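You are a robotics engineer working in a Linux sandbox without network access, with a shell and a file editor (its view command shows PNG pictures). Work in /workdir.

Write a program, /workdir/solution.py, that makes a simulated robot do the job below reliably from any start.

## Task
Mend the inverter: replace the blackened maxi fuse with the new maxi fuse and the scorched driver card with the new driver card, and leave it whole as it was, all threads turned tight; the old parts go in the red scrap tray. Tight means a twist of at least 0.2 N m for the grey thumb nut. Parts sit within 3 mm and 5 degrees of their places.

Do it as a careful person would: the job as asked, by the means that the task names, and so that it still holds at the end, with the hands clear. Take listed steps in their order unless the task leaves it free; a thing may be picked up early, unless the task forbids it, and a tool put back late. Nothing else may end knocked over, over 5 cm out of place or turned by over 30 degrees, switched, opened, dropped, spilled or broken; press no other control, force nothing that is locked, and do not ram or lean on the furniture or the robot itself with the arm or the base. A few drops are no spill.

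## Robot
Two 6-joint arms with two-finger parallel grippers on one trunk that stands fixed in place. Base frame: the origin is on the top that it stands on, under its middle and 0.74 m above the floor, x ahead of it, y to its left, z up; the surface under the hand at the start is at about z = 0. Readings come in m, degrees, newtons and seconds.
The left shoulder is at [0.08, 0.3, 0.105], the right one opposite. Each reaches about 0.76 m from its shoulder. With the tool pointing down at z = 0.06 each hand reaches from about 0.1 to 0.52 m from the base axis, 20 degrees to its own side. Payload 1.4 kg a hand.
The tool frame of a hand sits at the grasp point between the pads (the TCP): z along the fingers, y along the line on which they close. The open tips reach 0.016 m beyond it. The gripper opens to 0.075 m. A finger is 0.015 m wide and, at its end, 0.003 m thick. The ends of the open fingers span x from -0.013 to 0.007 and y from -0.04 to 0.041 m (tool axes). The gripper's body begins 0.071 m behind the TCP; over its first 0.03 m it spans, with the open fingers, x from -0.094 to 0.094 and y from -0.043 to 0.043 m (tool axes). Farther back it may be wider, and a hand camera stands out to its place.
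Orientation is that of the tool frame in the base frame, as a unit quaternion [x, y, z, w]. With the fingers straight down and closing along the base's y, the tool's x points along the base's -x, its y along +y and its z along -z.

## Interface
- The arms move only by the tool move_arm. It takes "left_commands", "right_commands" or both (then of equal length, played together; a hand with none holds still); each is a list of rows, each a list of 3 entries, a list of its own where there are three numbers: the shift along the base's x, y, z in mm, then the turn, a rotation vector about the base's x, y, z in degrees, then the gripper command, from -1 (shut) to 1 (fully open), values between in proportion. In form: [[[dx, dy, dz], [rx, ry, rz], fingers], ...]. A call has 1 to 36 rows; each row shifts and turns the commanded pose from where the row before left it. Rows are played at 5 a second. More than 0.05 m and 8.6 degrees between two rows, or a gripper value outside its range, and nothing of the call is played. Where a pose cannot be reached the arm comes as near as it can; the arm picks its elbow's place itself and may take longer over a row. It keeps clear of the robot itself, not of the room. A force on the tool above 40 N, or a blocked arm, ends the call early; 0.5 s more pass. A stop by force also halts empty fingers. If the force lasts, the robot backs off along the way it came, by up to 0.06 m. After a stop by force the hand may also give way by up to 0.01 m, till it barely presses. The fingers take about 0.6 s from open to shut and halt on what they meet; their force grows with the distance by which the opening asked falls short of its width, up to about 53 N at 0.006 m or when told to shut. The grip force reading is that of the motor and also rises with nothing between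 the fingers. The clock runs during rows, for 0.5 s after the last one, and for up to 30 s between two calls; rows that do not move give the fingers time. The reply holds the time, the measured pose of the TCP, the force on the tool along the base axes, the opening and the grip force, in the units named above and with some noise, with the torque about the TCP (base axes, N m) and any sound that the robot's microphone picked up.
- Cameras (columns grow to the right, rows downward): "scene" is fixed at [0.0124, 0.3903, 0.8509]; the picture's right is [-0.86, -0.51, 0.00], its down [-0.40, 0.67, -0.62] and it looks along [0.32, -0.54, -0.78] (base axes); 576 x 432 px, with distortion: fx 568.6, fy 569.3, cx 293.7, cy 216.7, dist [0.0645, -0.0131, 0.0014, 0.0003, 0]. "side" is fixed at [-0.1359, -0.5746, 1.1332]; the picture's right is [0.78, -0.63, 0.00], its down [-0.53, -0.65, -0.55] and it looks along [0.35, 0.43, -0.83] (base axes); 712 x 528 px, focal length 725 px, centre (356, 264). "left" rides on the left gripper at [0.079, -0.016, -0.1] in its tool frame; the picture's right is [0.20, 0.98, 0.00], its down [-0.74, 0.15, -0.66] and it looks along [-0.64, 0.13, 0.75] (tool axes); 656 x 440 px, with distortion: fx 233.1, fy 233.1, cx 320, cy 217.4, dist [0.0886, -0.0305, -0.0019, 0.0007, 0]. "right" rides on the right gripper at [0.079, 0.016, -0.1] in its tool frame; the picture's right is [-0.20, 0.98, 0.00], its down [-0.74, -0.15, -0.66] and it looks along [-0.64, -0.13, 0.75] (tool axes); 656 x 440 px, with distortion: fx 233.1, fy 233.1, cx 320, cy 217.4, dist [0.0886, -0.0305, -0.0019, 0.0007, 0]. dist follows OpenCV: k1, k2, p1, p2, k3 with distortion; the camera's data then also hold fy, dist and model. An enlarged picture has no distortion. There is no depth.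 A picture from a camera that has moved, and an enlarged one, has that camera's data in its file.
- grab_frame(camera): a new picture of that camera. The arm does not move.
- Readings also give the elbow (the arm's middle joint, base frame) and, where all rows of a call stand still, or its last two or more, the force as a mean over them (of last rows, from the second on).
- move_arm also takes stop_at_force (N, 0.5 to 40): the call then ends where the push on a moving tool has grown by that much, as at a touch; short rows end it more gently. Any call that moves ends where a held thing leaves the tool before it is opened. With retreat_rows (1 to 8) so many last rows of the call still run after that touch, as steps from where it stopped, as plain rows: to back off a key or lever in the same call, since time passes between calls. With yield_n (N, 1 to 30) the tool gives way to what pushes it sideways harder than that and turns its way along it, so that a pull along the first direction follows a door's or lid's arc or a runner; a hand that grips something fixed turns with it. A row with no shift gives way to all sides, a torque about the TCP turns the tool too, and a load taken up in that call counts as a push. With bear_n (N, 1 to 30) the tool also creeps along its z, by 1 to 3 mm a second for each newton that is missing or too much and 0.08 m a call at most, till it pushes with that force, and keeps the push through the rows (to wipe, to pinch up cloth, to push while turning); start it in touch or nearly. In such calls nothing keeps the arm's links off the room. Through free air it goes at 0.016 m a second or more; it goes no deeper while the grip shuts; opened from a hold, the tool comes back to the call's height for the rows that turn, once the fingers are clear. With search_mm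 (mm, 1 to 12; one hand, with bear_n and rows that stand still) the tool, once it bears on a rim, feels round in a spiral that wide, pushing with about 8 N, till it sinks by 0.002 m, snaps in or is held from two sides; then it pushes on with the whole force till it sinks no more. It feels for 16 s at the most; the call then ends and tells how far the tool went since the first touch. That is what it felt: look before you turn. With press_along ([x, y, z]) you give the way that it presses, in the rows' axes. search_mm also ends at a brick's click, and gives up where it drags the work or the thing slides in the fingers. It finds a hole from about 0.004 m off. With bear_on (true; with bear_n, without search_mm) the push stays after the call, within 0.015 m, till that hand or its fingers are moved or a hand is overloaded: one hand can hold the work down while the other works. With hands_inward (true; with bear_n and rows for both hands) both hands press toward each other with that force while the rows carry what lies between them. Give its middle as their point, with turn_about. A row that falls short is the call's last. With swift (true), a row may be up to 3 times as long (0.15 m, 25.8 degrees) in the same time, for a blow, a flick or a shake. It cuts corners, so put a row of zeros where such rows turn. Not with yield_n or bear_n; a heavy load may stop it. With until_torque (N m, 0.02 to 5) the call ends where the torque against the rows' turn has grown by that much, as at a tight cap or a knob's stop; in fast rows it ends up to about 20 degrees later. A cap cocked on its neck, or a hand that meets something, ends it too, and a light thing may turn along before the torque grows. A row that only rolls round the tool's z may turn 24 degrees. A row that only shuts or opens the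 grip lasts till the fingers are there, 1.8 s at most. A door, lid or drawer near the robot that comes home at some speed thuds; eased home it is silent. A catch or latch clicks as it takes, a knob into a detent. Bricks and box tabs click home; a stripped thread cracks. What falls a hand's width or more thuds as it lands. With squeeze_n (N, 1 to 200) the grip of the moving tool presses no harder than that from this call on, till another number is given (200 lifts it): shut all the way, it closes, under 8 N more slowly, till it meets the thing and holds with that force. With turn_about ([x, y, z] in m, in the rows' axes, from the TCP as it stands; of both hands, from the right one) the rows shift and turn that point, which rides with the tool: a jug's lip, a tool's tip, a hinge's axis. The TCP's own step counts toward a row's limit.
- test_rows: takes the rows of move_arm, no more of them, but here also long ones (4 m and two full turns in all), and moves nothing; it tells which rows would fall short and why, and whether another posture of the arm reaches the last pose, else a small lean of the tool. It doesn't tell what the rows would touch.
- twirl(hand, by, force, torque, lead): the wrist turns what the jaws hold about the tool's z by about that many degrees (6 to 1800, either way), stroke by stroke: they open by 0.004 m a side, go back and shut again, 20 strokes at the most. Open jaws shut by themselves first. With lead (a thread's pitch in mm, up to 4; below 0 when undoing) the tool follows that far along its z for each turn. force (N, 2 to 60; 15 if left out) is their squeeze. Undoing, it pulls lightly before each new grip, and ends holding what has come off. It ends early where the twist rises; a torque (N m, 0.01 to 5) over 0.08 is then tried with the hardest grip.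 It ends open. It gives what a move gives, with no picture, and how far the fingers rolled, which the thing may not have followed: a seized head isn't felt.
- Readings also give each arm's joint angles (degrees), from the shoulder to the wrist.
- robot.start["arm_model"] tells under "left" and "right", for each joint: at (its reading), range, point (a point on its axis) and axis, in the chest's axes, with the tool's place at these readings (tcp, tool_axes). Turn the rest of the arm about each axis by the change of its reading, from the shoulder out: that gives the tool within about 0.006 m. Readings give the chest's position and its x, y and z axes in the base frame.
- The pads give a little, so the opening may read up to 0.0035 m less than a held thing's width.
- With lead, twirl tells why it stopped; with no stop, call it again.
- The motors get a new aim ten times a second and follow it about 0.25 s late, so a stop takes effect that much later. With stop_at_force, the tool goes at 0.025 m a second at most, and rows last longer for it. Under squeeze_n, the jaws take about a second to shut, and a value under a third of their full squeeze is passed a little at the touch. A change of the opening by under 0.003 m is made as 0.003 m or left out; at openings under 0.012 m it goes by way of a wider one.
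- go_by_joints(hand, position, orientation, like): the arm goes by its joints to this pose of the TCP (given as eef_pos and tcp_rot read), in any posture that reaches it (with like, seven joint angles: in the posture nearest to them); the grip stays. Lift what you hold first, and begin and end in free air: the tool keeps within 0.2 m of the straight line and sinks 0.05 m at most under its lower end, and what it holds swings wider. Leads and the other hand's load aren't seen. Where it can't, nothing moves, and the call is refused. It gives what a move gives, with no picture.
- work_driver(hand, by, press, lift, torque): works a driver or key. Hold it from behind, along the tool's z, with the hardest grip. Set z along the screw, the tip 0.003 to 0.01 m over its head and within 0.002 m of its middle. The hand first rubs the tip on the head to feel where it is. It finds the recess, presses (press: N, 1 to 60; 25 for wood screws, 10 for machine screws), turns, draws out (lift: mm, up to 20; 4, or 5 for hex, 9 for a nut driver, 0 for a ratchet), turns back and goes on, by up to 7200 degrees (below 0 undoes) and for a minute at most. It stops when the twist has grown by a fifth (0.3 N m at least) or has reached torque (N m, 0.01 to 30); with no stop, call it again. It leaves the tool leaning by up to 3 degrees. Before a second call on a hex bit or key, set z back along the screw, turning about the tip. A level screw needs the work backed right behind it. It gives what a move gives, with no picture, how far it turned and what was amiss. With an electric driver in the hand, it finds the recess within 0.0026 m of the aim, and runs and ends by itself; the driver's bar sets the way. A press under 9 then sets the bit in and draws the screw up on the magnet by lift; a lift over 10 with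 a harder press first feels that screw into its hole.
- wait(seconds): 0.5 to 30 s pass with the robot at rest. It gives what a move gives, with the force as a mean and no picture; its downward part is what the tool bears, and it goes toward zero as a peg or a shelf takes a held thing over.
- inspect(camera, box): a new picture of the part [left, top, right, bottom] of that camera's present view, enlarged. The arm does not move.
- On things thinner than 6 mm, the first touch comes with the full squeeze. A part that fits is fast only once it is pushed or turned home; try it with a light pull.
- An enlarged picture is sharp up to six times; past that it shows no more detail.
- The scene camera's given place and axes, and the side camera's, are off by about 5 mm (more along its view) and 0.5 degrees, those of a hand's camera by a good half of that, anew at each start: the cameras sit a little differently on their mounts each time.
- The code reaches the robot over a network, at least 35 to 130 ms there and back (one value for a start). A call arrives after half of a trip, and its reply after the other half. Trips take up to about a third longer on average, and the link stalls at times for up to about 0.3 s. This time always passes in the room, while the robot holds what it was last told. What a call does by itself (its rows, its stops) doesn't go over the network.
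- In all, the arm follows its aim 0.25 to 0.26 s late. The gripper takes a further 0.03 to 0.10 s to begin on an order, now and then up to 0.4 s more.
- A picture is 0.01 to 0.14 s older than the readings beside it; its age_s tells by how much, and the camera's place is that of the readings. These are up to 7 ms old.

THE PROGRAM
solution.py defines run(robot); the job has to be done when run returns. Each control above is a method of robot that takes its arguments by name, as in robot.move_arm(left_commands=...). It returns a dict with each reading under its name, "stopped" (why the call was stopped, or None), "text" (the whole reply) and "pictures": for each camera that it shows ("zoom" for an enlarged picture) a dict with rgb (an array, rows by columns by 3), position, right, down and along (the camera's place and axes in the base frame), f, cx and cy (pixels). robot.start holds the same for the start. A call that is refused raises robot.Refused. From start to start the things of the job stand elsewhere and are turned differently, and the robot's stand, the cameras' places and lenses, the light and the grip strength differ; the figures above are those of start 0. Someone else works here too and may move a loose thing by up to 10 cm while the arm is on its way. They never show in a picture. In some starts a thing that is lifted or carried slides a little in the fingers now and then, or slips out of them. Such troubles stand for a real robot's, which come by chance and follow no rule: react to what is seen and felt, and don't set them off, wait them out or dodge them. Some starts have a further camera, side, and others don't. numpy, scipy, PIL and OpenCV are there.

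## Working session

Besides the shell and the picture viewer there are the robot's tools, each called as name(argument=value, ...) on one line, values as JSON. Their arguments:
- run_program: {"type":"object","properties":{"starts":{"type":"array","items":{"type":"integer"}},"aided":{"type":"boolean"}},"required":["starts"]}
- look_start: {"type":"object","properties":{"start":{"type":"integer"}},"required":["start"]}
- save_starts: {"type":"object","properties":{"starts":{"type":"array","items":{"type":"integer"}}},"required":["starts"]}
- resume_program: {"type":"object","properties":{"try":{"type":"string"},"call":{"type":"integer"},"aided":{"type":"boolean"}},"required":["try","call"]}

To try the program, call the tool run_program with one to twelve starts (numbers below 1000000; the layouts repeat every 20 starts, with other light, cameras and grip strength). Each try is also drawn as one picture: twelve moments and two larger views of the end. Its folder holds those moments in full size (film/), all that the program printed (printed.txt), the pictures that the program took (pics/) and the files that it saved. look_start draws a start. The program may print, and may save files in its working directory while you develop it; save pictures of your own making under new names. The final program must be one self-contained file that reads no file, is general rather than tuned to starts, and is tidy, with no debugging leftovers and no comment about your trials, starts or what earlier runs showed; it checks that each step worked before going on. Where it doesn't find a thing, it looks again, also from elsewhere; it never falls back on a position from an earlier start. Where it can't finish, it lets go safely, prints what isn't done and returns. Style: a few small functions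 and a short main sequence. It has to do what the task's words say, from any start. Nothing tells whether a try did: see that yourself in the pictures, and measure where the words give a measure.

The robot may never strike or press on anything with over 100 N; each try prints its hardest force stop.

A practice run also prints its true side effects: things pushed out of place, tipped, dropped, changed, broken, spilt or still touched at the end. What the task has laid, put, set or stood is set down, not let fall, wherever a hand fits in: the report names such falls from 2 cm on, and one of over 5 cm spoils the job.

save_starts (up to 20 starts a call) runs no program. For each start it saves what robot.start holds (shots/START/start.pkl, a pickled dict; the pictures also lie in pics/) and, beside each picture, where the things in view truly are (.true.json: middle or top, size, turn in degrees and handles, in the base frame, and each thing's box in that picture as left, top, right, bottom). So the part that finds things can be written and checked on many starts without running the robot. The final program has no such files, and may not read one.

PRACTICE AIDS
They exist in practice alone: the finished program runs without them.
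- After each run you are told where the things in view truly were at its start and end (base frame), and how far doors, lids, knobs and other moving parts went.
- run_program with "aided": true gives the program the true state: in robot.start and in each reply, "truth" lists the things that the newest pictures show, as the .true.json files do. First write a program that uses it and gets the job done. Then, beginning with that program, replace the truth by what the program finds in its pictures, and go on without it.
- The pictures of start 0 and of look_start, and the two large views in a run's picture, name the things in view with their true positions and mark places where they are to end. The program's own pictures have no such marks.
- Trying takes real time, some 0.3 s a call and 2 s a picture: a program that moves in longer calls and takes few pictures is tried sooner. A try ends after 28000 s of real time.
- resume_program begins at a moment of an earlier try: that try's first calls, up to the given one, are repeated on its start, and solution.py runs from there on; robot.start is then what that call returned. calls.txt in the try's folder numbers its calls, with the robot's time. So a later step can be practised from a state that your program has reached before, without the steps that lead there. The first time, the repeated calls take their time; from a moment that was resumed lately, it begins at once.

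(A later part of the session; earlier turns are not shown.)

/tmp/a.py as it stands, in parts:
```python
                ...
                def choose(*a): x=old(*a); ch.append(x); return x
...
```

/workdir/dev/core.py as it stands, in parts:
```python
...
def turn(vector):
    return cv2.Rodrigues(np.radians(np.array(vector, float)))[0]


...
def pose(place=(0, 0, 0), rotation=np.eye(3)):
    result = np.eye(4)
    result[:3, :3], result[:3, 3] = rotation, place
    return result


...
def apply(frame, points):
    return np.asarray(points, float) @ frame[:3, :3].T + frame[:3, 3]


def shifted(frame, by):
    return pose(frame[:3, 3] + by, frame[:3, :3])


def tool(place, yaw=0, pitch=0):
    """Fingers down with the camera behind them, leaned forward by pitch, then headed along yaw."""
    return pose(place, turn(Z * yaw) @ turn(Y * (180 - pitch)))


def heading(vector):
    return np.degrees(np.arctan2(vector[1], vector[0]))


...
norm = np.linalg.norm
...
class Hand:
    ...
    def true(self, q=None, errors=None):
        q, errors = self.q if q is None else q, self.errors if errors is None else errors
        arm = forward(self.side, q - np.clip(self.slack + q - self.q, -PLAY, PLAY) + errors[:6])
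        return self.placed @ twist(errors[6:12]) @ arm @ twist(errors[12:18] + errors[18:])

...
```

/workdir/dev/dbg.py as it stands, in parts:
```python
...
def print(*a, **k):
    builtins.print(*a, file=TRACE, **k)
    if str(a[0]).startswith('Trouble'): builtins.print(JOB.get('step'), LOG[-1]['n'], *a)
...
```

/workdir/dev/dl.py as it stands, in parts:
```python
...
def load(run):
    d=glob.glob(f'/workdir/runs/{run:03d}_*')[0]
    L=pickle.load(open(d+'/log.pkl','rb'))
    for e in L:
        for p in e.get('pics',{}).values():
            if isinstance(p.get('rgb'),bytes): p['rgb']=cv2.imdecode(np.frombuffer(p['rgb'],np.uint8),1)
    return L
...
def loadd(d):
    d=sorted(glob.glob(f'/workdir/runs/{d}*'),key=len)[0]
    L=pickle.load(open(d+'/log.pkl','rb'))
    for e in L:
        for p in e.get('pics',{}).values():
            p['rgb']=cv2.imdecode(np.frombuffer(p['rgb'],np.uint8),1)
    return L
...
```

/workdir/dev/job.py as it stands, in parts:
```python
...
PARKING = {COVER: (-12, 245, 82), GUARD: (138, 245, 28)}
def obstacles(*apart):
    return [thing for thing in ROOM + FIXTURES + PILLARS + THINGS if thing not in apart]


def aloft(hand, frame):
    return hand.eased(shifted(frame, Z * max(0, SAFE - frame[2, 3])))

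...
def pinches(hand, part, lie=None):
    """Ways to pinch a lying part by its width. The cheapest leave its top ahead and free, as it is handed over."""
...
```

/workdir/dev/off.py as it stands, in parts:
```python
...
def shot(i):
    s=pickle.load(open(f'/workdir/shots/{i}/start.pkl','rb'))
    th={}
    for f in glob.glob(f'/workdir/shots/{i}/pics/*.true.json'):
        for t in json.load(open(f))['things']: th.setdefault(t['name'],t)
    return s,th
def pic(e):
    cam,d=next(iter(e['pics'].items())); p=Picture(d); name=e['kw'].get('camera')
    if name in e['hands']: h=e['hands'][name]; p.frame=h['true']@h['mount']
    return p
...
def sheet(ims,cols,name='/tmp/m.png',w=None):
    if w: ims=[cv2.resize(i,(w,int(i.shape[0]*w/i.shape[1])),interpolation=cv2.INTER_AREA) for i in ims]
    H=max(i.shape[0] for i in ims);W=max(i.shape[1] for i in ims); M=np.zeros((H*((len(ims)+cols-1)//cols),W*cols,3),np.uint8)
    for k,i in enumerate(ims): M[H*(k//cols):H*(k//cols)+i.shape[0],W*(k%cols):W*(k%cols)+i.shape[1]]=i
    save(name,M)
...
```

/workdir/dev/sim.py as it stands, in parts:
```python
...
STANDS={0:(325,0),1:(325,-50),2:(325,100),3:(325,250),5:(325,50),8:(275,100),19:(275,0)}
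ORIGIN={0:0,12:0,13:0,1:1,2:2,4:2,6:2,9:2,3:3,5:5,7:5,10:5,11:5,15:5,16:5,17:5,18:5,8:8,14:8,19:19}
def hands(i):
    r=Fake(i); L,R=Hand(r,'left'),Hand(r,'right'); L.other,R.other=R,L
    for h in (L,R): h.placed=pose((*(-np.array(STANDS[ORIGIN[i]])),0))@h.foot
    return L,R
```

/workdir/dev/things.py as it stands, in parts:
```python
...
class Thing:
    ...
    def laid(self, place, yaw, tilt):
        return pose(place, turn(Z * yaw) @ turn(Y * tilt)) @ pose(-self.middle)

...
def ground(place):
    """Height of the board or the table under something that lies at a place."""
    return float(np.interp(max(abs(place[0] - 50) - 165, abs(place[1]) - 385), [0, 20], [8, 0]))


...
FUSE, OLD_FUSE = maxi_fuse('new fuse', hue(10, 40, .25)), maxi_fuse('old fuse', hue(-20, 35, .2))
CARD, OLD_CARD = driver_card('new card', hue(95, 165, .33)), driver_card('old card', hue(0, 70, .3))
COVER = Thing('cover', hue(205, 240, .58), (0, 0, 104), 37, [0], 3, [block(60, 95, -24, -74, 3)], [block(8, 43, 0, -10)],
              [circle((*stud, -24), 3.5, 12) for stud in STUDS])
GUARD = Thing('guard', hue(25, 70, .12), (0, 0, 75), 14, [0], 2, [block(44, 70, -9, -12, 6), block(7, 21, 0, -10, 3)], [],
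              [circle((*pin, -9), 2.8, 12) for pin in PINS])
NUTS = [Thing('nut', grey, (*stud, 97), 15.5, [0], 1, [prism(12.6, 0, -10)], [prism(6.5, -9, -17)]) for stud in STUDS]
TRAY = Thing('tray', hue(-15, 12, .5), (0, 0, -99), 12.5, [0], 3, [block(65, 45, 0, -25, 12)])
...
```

View /tmp/m.png

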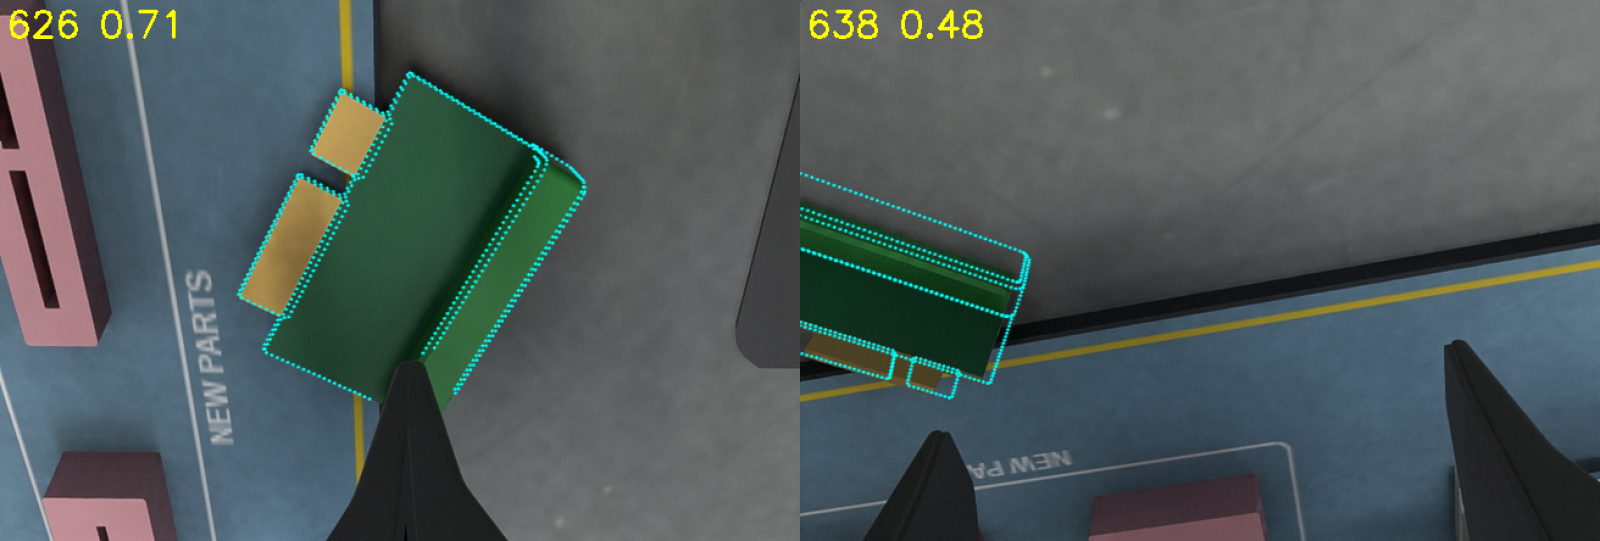

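```bash
cd /workdir && export PYTHONPATH=$PYTHONPATH:/workdir/dev && cat dev/dl.py dev/sim.py dev/off.py && python3 - <<'E'
import pickle, numpy as np
np.set_printoptions(precision=1, suppress=True, linewidth=200)
L=pickle.load(open('runs/025_start19/log.pkl','rb'))
for e in L:
    if 625<=e['n']<=638:
        t=[x for x in e.get('truth',[]) if 'new driver' in x['name']]
        print(e['n'],e['call'],e['hands']['right']['true'][:3,3],e.get('right_wrist_force'),e.get('right_width'),[(x.get('centre'),x.get('yaw'),x.get('tilt')) for x in t], len(e['kw'].get('right_commands',[])))
E
```

```text
import pickle, numpy as np, cv2, glob, sys
sys.path.insert(0,'/workdir/dev')
def load(run):
    d=glob.glob(f'/workdir/runs/{run:03d}_*')[0]
    L=pickle.load(open(d+'/log.pkl','rb'))
    for e in L:
        for p in e.get('pics',{}).values():
            if isinstance(p.get('rgb'),bytes): p['rgb']=cv2.imdecode(np.frombuffer(p['rgb'],np.uint8),1)
    return L
def proj(p,X):
    R=np.array([p['right'],p['down'],p['along']]); U,_,V=np.linalg.svd(R); R=U@V
    c=(X-p['position'])@R.T; x=c[...,0]/c[...,2]; y=c[...,1]/c[...,2]
    if 'dist' in p:
        k1,k2,p1,p2,k3=p['dist']; r=x*x+y*y; k=1+k1*r+k2*r*r
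        x,y=x*k+2*p1*x*y+p2*(r+2*x*x),y*k+p1*(r+2*y*y)+2*p2*x*y
    return np.stack([p['f']*x+p['cx'],p.get('fy',p['f'])*y+p['cy']],-1)
def save(name,rgb): cv2.imwrite(name,np.ascontiguousarray(rgb[...,::-1]))
def loadd(d):
    d=sorted(glob.glob(f'/workdir/runs/{d}*'),key=len)[0]
    L=pickle.load(open(d+'/log.pkl','rb'))
    for e in L:
        for p in e.get('pics',{}).values():
            p['rgb']=cv2.imdecode(np.frombuffer(p['rgb'],np.uint8),1)
    return L
np.set_printoptions(precision=2, suppress=True, linewidth=200)
from off import *
exec(open('/workdir/dev/things.py').read()); exec(open('/workdir/dev/job.py').read())
class Fake:
    def __init__(s,i): s.start=shot(i)[0]
STANDS={0:(325,0),1:(325,-50),2:(325,100),3:(325,250),5:(325,50),8:(275,100),19:(275,0)}
ORIGIN={0:0,12:0,13:0,1:1,2:2,4:2,6:2,9:2,3:3,5:5,7:5,10:5,11:5,15:5,16:5,17:5,18:5,8:8,14:8,19:19}
def hands(i):
    r=Fake(i); L,R=Hand(r,'left'),Hand(r,'right'); L.other,R.other=R,L
    for h in (L,R): h.placed=pose((*(-np.array(STANDS[ORIGIN[i]])),0))@h.foot
    return L,R
import sys; sys.path.insert(0,'/workdir/dev')
from core import *
from dl import loadd, save
import pickle, json, glob
def shot(i):
    s=pickle.load(open(f'/workdir/shots/{i}/start.pkl','rb'))
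    th={}
    for f in glob.glob(f'/workdir/shots/{i}/pics/*.true.json'):
        for t in json.load(open(f))['things']: th.setdefault(t['name'],t)
    return s,th
def pic(e):
    cam,d=next(iter(e['pics'].items())); p=Picture(d); name=e['kw'].get('camera')
    if name in e['hands']: h=e['hands'][name]; p.frame=h['true']@h['mount']
    return p
def draw(p,pts,col=(0,255,0),im=None,k=1):
    im=cv2.resize(p.rgb.astype(np.uint8),None,fx=k,fy=k,interpolation=cv2.INTER_CUBIC) if im is None else im
    for x,y in (p.project(pts)+.5)*k-.5:
        if abs(x)<5000 and abs(y)<5000: cv2.circle(im,(int(round(x*16)),int(round(y*16))),12,col,-1,cv2.LINE_AA,4)
    return im
def sheet(ims,cols,name='/tmp/m.png',w=None):
    if w: ims=[cv2.resize(i,(w,int(i.shape[0]*w/i.shape[1])),interpolation=cv2.INTER_AREA) for i in ims]
    H=max(i.shape[0] for i in ims);W=max(i.shape[1] for i in ims); M=np.zeros((H*((len(ims)+cols-1)//cols),W*cols,3),np.uint8)
    for k,i in enumerate(ims): M[H*(k//cols):H*(k//cols)+i.shape[0],W*(k%cols):W*(k%cols)+i.shape[1]]=i
    save(name,M)
def overlay(th,p,frame,fingers=(),k=1,col=(0,255,255),im=None):
    ok=th.visible(apply(inv(frame),p.frame[:3,3]),[Solid(apply(inv(frame),f)) for f in fingers])
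    return draw(p,apply(frame,th.wires[ok,:3]),col,im,k)
def fingers_of(h): return [apply(h['true'],finger(h['width'],s,(16,8,-8,-30,-45))) for s in (-1,1)]
def crop(im,p,pt,half,k=1):
    c=(p.project(pt)*k).astype(int); im=np.pad(im,((half,half),(half,half),(0,0))); c=np.clip(c,0,p.size*k); return im[c[1]:c[1]+2*half,c[0]:c[0]+2*half].copy()
625 grab_frame [-120.6 -221.9   59.8] None None [([0.158, -0.228, 0.011], -120.0, 94)] 0
626 inspect [-121.8 -221.5   58.5] None None [([0.158, -0.228, 0.011], -120.0, 94)] 0
627 move_arm [-121.8 -221.5   58.5] [4.4, 2.3, 2.0] 0.0 [([0.158, -0.228, 0.011], -120.0, 94)] 4
628 move_arm [-121.7 -222.3   49.1] [1.2, -1.6, 2.4] 0.0 [([0.158, -0.228, 0.011], -120.0, 94)] 3
629 move_arm [-122.4 -223.4   47. ] [1.6, 2.7, 2.0] 0.0 [([0.158, -0.228, 0.011], -120.0, 94)] 3
630 move_arm [-121.9 -222.7   48.5] [0.7, -1.0, 4.3] 0.0 [([0.158, -0.228, 0.011], -120.0, 94)] 6
631 move_arm [-123.5 -224.    32.2] [1.0, -1.2, 8.6] 0.0 [([0.157, -0.228, 0.011], -119.0, 94)] 3
632 move_arm [-124.1 -223.2   31.7] [-0.4, -4.0, -1.3] 0.0 [([0.141, -0.211, 0.02], -122.0, 180)] 14
633 move_arm [-125.6 -145.    25.6] [0.0, -2.2, -0.4] 0.0 [([0.141, -0.211, 0.02], -122.0, 180)] 2
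634 move_arm [-125.8 -145.    25.7] [0.0, -2.0, -2.2] 0.0748 [([0.141, -0.211, 0.02], -122.0, 180)] 8
635 move_arm [-124.2 -142.7  134.3] [1.0, 3.5, 1.7] 0.0748 [([0.141, -0.211, 0.02], -122.0, 180)] 9
636 move_arm [-122.9 -147.6  138.1] [0.7, -1.2, 1.7] 0.0748 [([0.141, -0.211, 0.02], -122.0, 180)] 7
637 grab_frame [-123.6 -147.2   75.6] None None [([0.141, -0.211, 0.02], -122.0, 180)] 0
638 inspect [-124.8 -147.9   75.7] None None [([0.141, -0.211, 0.02], -122.0, 180)] 0
```

```bash
cd /workdir && ls -t /tmp/*.py | head -8; for f in $(ls -t /tmp/*.py | head -2); do echo "== $f"; cat $f | head -50; done; python3 - <<'E'
import json,glob
for f in glob.glob('/workdir/shots/19/pics/*scene.true.json'):
    for t in json.load(open(f))['things']:
        if 'new' in t['name']: print(t)
E
```

```text
/tmp/a.py
/tmp/seen.py
/tmp/b.py
/tmp/t4.py
/tmp/t3.py
/tmp/t2.py
/tmp/t1.py
/tmp/f2.py
== /tmp/a.py
from sim import *
COVER.frame=pose(PARKING[COVER]); GUARD.frame=pose(PARKING[GUARD])
for n,y in zip(NUTS,(84,56,-56,-84)): n.frame=pose((118,y,25))
for i in range(20):
    l,r=hands(i); th=shot(i)[1]; O=np.array([*STANDS[ORIGIN[i]],0])
    t=th['red scrap tray']; TRAY.frame=pose(np.r_[(np.array(t['centre'])*1000-O)[:2],33],turn(Z*t['yaw']))
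    fr={}
    for part,name in ((FUSE,'new maxi fuse'),(CARD,'new driver card')):
        if name not in th: continue
        t=th[name]; fr[part]=(np.array(t['centre'])*1000-O,t['yaw'],t['tilt'])
    out=[]
    for part in fr:
        c,yaw,tilt=fr[part]
        res=[]
        for flip in (90,-90):
            FUSE.frame=FUSE.seat
            if part is FUSE and CARD in fr: CARD.frame=CARD.laid(fr[CARD][0],fr[CARD][1]+90,-80)
            part.frame=part.laid(c,yaw+flip+180*0,part.tilts[0])
            for h in (r,):
                opts=[o for o in pinches(h,part)]
                try:
                    ch=h.choose(opts,obstacles(part),6); cost=[o[0] for o in opts if o[2] is ch[1]][0]; res.append(f'{h.name[0]}{cost:.1f}/{h.gap:.0f}'); break
                except Failed: pass
            else:
                got=[]
                def reach_for(h,p,g,o): got.append(g); return False
                def find(*a): pass
                import sim; sim.reach_for=reach_for; sim.find=find; ch=[]
                old=r.choose
                def choose(*a): x=old(*a); ch.append(x); return x
                r.choose=choose
                try: drag(r,part); res.append(f'drag {(ch[0][1][1]-ch[0][1][0])[:3,3].round()} z{ch[0][1][0][:3,2].round(1)} gap {r.gap:.0f}')
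                except Failed: res.append('NONE')
                r.choose=old
        out.append(f'{part.name[4:]} {(c+O).round().astype(int)[:2]} {res}')
    print(i,*out)
== /tmp/seen.py
from sim import *
L=loadd(sys.argv[1]); want=[int(a) for a in sys.argv[4:]]; ims=[]
for e in L:
    if e['pics'] and e['call'] in('inspect','grab_frame') and (e['n'] in want or (not want and e['call']=='inspect')):
        p=pic(e); im=p.rgb.astype(np.uint8)
        if 'seen' in e:
            th=(THINGS+list(SOCKETS.values()))[e['seen'][0]]; p.frame=e['seen'][2]; h=e['hands'][e['kw']['camera']]
            im=overlay(th,p,e['seen'][1],fingers_of(h))
        cv2.putText(im,f"{e['n']} {e['seen'][3] if 'seen' in e else 0:.2f}",(5,30),0,1,(255,255,0),2); ims.append(im)
sheet(ims,int(sys.argv[2]),w=int(sys.argv[3]))
{'name': 'new maxi fuse', 'centre': [0.064, -0.123, 0.005], 'size': [0.029, 0.009, 0.034], 'yaw': 30.0, 'tilt': 90, 'foot_top_z': [0.0, 0.009], 'box': [346, 250, 362, 265]}
{'name': 'new driver card', 'centre': [0.16, -0.229, 0.012], 'size': [0.05, 0.012, 0.04], 'yaw': -122.0, 'tilt': 94, 'foot_top_z': [0.0, 0.024], 'box': [319, 199, 344, 218]}
```

```bash
cd /workdir && export PYTHONPATH=$PYTHONPATH:/workdir/dev && cat > /tmp/c.py <<'E'
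from sim import *
COVER.frame=pose(PARKING[COVER]); GUARD.frame=pose(PARKING[GUARD])
for n,y in zip(NUTS,(84,56,-56,-84)): n.frame=pose((118,y,25))
def lengthwise(hand, part):
    lie=part.frame
    mid,width,up=(17,33.85,-3.5) if part is FUSE else (4.5,9,2)
    for yaw,pitch,side in itertools.product((90,-90),(35,26,15,0,-12,-22,-32),(0,) if part is FUSE else (0,-10,10)):
        grip=tool(apply(lie,[0,side,-mid])+up*Z,heading(lie[:3,2])+yaw,pitch)@pose((-3.5,0,-16))
        yield abs(pitch)/50,width+12,[grip,shifted(grip,30*Z),aloft(hand,grip)],width
for i in range(20):
    l,r=hands(i); th=shot(i)[1]; O=np.array([*STANDS[ORIGIN[i]],0])
    t=th['red scrap tray']; TRAY.frame=pose(np.r_[(np.array(t['centre'])*1000-O)[:2],33],turn(Z*t['yaw']))
    fr={}
    for part,name in ((FUSE,'new maxi fuse'),(CARD,'new driver card')):
        if name not in th: continue
        t=th[name]; fr[part]=(np.array(t['centre'])*1000-O,t['yaw'],t['tilt'])
    out=[]
    for part in fr:
        c,yaw,tilt=fr[part]
        res=[]
        for flip in (90,-90):
            FUSE.frame=FUSE.seat
            if part is FUSE and CARD in fr: CARD.frame=CARD.laid(fr[CARD][0],fr[CARD][1]+90,-80)
            part.frame=part.laid(c,yaw+flip+180*0,part.tilts[0]); s=''
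            for h in (r,l):
                for nm,f in (('w',pinches),('l',lengthwise)):
                    try: h.choose([(0,*o[1:]) for o in f(h,part)],obstacles(part),20); s+=f'{h.name[0]}{nm}{h.gap:.0f} '
                    except Failed: pass
            res.append(s)
        out.append(f'{part.name[4:]} {(c+O).round().astype(int)[:2]} t{tilt} {res}')
    print(i,*out)
E
python3 /tmp/c.py
```

```text
0 fuse [ 237 -144] t90 ['rw8 lw7 ', 'rw8 lw7 '] card [ 181 -296] t78 ['rl10 ', '']
1 fuse [ 290 -186] t90 ['rw7 rl2 ll1 ', 'rw7 rl2 ll1 '] card [ 261 -348] t80 ['rl14 ', 'rw7 rl14 ']
2 fuse [232 -64] t90 ['rw5 lw8 ', 'rw5 rl4 lw8 ll2 '] card [ 258 -218] t80 ['rw8 rl14 lw7 ', 'rw8 rl14 lw7 ']
3 fuse [140 119] t90 ['rw8 rl8 lw9 ll8 ', 'rw8 rl8 lw8 ll8 '] card [116 -50] t80 ['rw8 rl15 lw8 ll15 ', 'rw8 rl15 lw8 ll15 ']
4 fuse [ 151 -108] t90 ['rw8 rl8 lw8 ll8 ', 'rw8 rl8 lw8 ll9 '] card [ 128 -208] t80 ['ll14 ', 'll14 ']
5 fuse [123 -98] t90 ['rw9 rl8 lw9 ll8 ', 'rw9 rl8 lw9 ll9 '] card [ 234 -247] t80 ['rw8 rl10 lw6 ll11 ', 'rw8 rl14 lw6 ll10 ']
6 fuse [ 206 -112] t105 ['rw6 rl6 lw6 ll6 ', 'rw6 rl6 lw6 ll6 '] card [ 288 -212] t80 ['rw8 rl13 lw3 ', 'rw8 rl14 lw7 ']
7 fuse [118 -82] t90 ['rw8 rl8 lw8 ll8 ', 'rw8 rl8 lw8 ll8 '] card [ 315 -181] t80 ['rw7 rl14 ll12 ', 'rw4 rl14 ll10 ']
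8 fuse [153 -56] t85 ['rw4 rl7 lw4 ll7 ', 'rw4 rl5 lw4 ll5 '] card [  18 -137] t80 ['rw9 lw9 ll15 ', 'rw9 rl3 lw9 ll15 ']
9 fuse [ 76 -30] t90 ['rl6 lw3 ll6 ', 'rl6 lw4 ll6 '] card [ 211 -163] t78 ['rw8 rl14 lw8 ll13 ', 'rw9 rl14 lw9 ll13 ']
10 fuse [ 287 -137] t90 ['rl7 lw0 ll7 ', 'rw1 rl7 lw2 ll7 '] card [ 190 -225] t78 ['rw3 rl12 lw2 ll11 ', 'rw5 rl12 lw8 ll17 ']
11 fuse [ 292 -115] t90 ['rl8 ll6 ', 'rl7 ll6 '] card [ 232 -176] t85 ['rw9 rl15 lw8 ll14 ', 'rw9 rl6 lw8 ll4 ']
12 fuse [ 219 -121] t90 ['rw8 rl7 lw7 ll7 ', 'rw8 rl6 lw7 ll8 '] card [ 282 -303] t80 ['rw7 rl14 ', 'rw4 rl14 ']
13 fuse [ 141 -161] t90 ['rw7 rl8 lw8 ll8 ', 'rw7 rl8 lw8 ll8 '] card [ 199 -272] t96 ['rl11 ll13 ', 'rl10 ll8 ']
14 fuse [168 -57] t90 ['rw8 rl3 lw8 ll3 ', 'rw8 rl7 lw8 ll8 '] card [ 263 -146] t80 ['rw7 rl14 lw7 ll13 ', 'rw5 rl12 ll12 ']
15 fuse [ 185 -150] t90 ['rw9 rl8 lw9 ll7 ', 'rw9 lw9 '] card [ 225 -198] t79 ['rw7 rl8 lw7 ll7 ', 'rw8 rl14 lw7 ll13 ']
16 fuse [ 233 -125] t90 ['rw8 lw6 ', 'rw8 rl0 lw6 '] card [ 261 -286] t80 ['rw8 rl14 lw6 ', 'rw8 rl14 ']
17 fuse [ 162 -167] t90 ['rw7 rl9 lw8 ll8 ', 'rw7 rl8 lw8 ll8 '] card [ 235 -260] t80 ['rw8 rl14 ll12 ', 'rw8 rl14 ']
18 fuse [ 194 -133] t98 ['rw10 rl2 lw8 ll1 ', 'rw10 rl3 lw9 ll2 '] card [ 229 -237] t80 ['rw3 rl14 lw3 ll12 ', 'rw8 rl11 lw6 ll12 ']
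19 fuse [  64 -123] t90 ['rl8 lw8 ll8 ', 'rl8 lw8 ll8 '] card [ 160 -229] t94 ['rl2 lw7 ll12 ', 'rw0 lw7 ll12 ']
```

```bash
cd /workdir && export PYTHONPATH=$PYTHONPATH:/workdir/dev && cat > /tmp/d.py <<'E'
from sim import *
import time
COVER.frame=pose(PARKING[COVER]); GUARD.frame=pose(PARKING[GUARD])
for n,y in zip(NUTS,(84,56,-56,-84)): n.frame=pose((118,y,25))
def lengthwise(hand, part, skews=(0,)):
    lie=part.frame
    mid,width,up=(17,33.85,-3.5) if part is FUSE else (4.5,9,2)
    for yaw,pitch,side,skew in itertools.product((90,-90),(35,20,0,-15,-30),(0,) if part is FUSE else (0,-14,14),skews):
        grip=tool(apply(lie,[0,side,-mid])+up*Z,heading(lie[:3,2])+yaw+skew,pitch)@pose((-3.5,0,-16))
        yield abs(pitch)/50,width+12,[grip,shifted(grip,30*Z),aloft(hand,grip)],width
l,r=hands(0); O=np.array([325,0,0]); TRAY.frame=pose((60,-230,33),turn(Z*90))
def ok(h,opts,part):
    try: h.choose([(0,*o[1:]) for o in opts],obstacles(part),1); return True
    except Failed: return False
part=CARD if sys.argv[1]=='c' else FUSE
for x in range(260,-1,-30):
    row=[]
    for y in range(-60,-421,-40):
        c=np.array([x,y,0.])-O; c[2]=ground(c)+part.height; s=''
        if norm([x-60,y+300])<75 or norm([x,y])<70: row.append('......'); continue
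        for yaw in range(0,360,60):
            part.frame=part.laid(c,yaw+10,part.tilts[0])
            s+= 'w' if ok(r,pinches(r,part),part) else 'l' if ok(r,lengthwise(r,part),part) else 's' if ok(r,lengthwise(r,part,(-25,25)),part) else 'L' if ok(l,[*pinches(l,part),*lengthwise(l,part)],part) else '#'
        row.append(s)
    print('%4d'%x,*row,flush=True)
E
(python3 /tmp/d.py c > /tmp/dc.txt & python3 /tmp/d.py f > /tmp/df.txt; wait); echo "      -60   -100   -140   -180   -220   -260   -300   -340   -380   -420"; cat /tmp/dc.txt; echo; cat /tmp/df.txt
```

```text
      -60   -100   -140   -180   -220   -260   -300   -340   -380   -420
 260 ll##ll wwllll lwwlww wwwlww lwwwww lwwlww wwwwww wwwwww wwwwww wwwwww
 230 wwlwlw wwlwlw wlwwlw wwlwlw wlwllw wwlwlw wwwwww wwwwww wwwwww wwwwww
 200 wwwwww wwwwww wwwwww wwwwww wwwwww wwwwww lwwwww lwwwww wwwwww wwwwww
 170 wwwwww wwwwww wwwwww wwwwww llwwww LswlsL L#slLs #llll# wwwwwl wwwwww
 140 wwwwww wwwwww wwwwww wwwwww LLLlll LLLLLL L##LLL ###### #wlss# wwwwww
 110 wwwwww wwwwww wwwwww wswwww LLLLLL ...... ...... ...... ###### lwwwsl
  80 wwwwww wwwwww wwwwww sLswll LLLLLL ...... ...... ...... ###### llllll
  50 slwllw wlwwlw wllwll LlsLll LLLLLL ...... ...... ...... ###### wlls#s
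  20 ...... wwwwww wllwll wslLll LLLLLL ...... ...... ...... ###### wwwwsw

 260 ###L## wwlwwl lwwlww lwwlww lwwlww lwwlww wwwwww wwwwww wwwwww wwwwww
 230 wwwwww wwwwww wwwwww wwwwww wwwwww wwwwww wwwwww wwwwww wwwwww wwwwww
 200 wwwwww wwwwww wwwwww wwwwww wwwwww wwwwww wwwwww wwwwww wwwwww wwwwww
 170 wwwwww wwwwww wwwwww wwwwww wwwwww sswLLw s##LL# l####l wwwwww wwwwww
 140 wwwwww wwwwww wwwwww wwwwww llLLLL LLLLLL LLLLL# ###### sw##ws wwwwww
 110 wwwwww wwwwww wwwwww wwwwww LLLLLL ...... ...... ...... ###### wwlwwl
  80 wwwwww wwwwww wwwwww wlswLs LLLLLL ...... ...... ...... ###### llllll
  50 wlwwlw wlwwlw wwlwwl LllLlL LLLLLL ...... ...... ...... ###### ##ssls
  20 ...... wwwwww wllwll LllwLl LLLLLL ...... ...... ...... ###### wwwwww
```

```bash
cd /workdir && export PYTHONPATH=$PYTHONPATH:/workdir/dev && ls runs | grep 015; python3 - <<'E'
from sim import *
ims=[]
for d in sorted(glob.glob('/workdir/runs/015_*'))[:8]:
    L=loadd(d.split('/')[-1])
    for e in L:
        if e['call']=='inspect' and 'card' in str(e['tag']): ims.append(pic(e).rgb.astype(np.uint8)); break
print(len(ims)); sheet(ims[:6],3,w=520)
E
```

```text
015_start20
015_start21
015_start22
015_start26
015_start28
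015_start29
015_start30
015_start31
015_start36
015_start38
8
```

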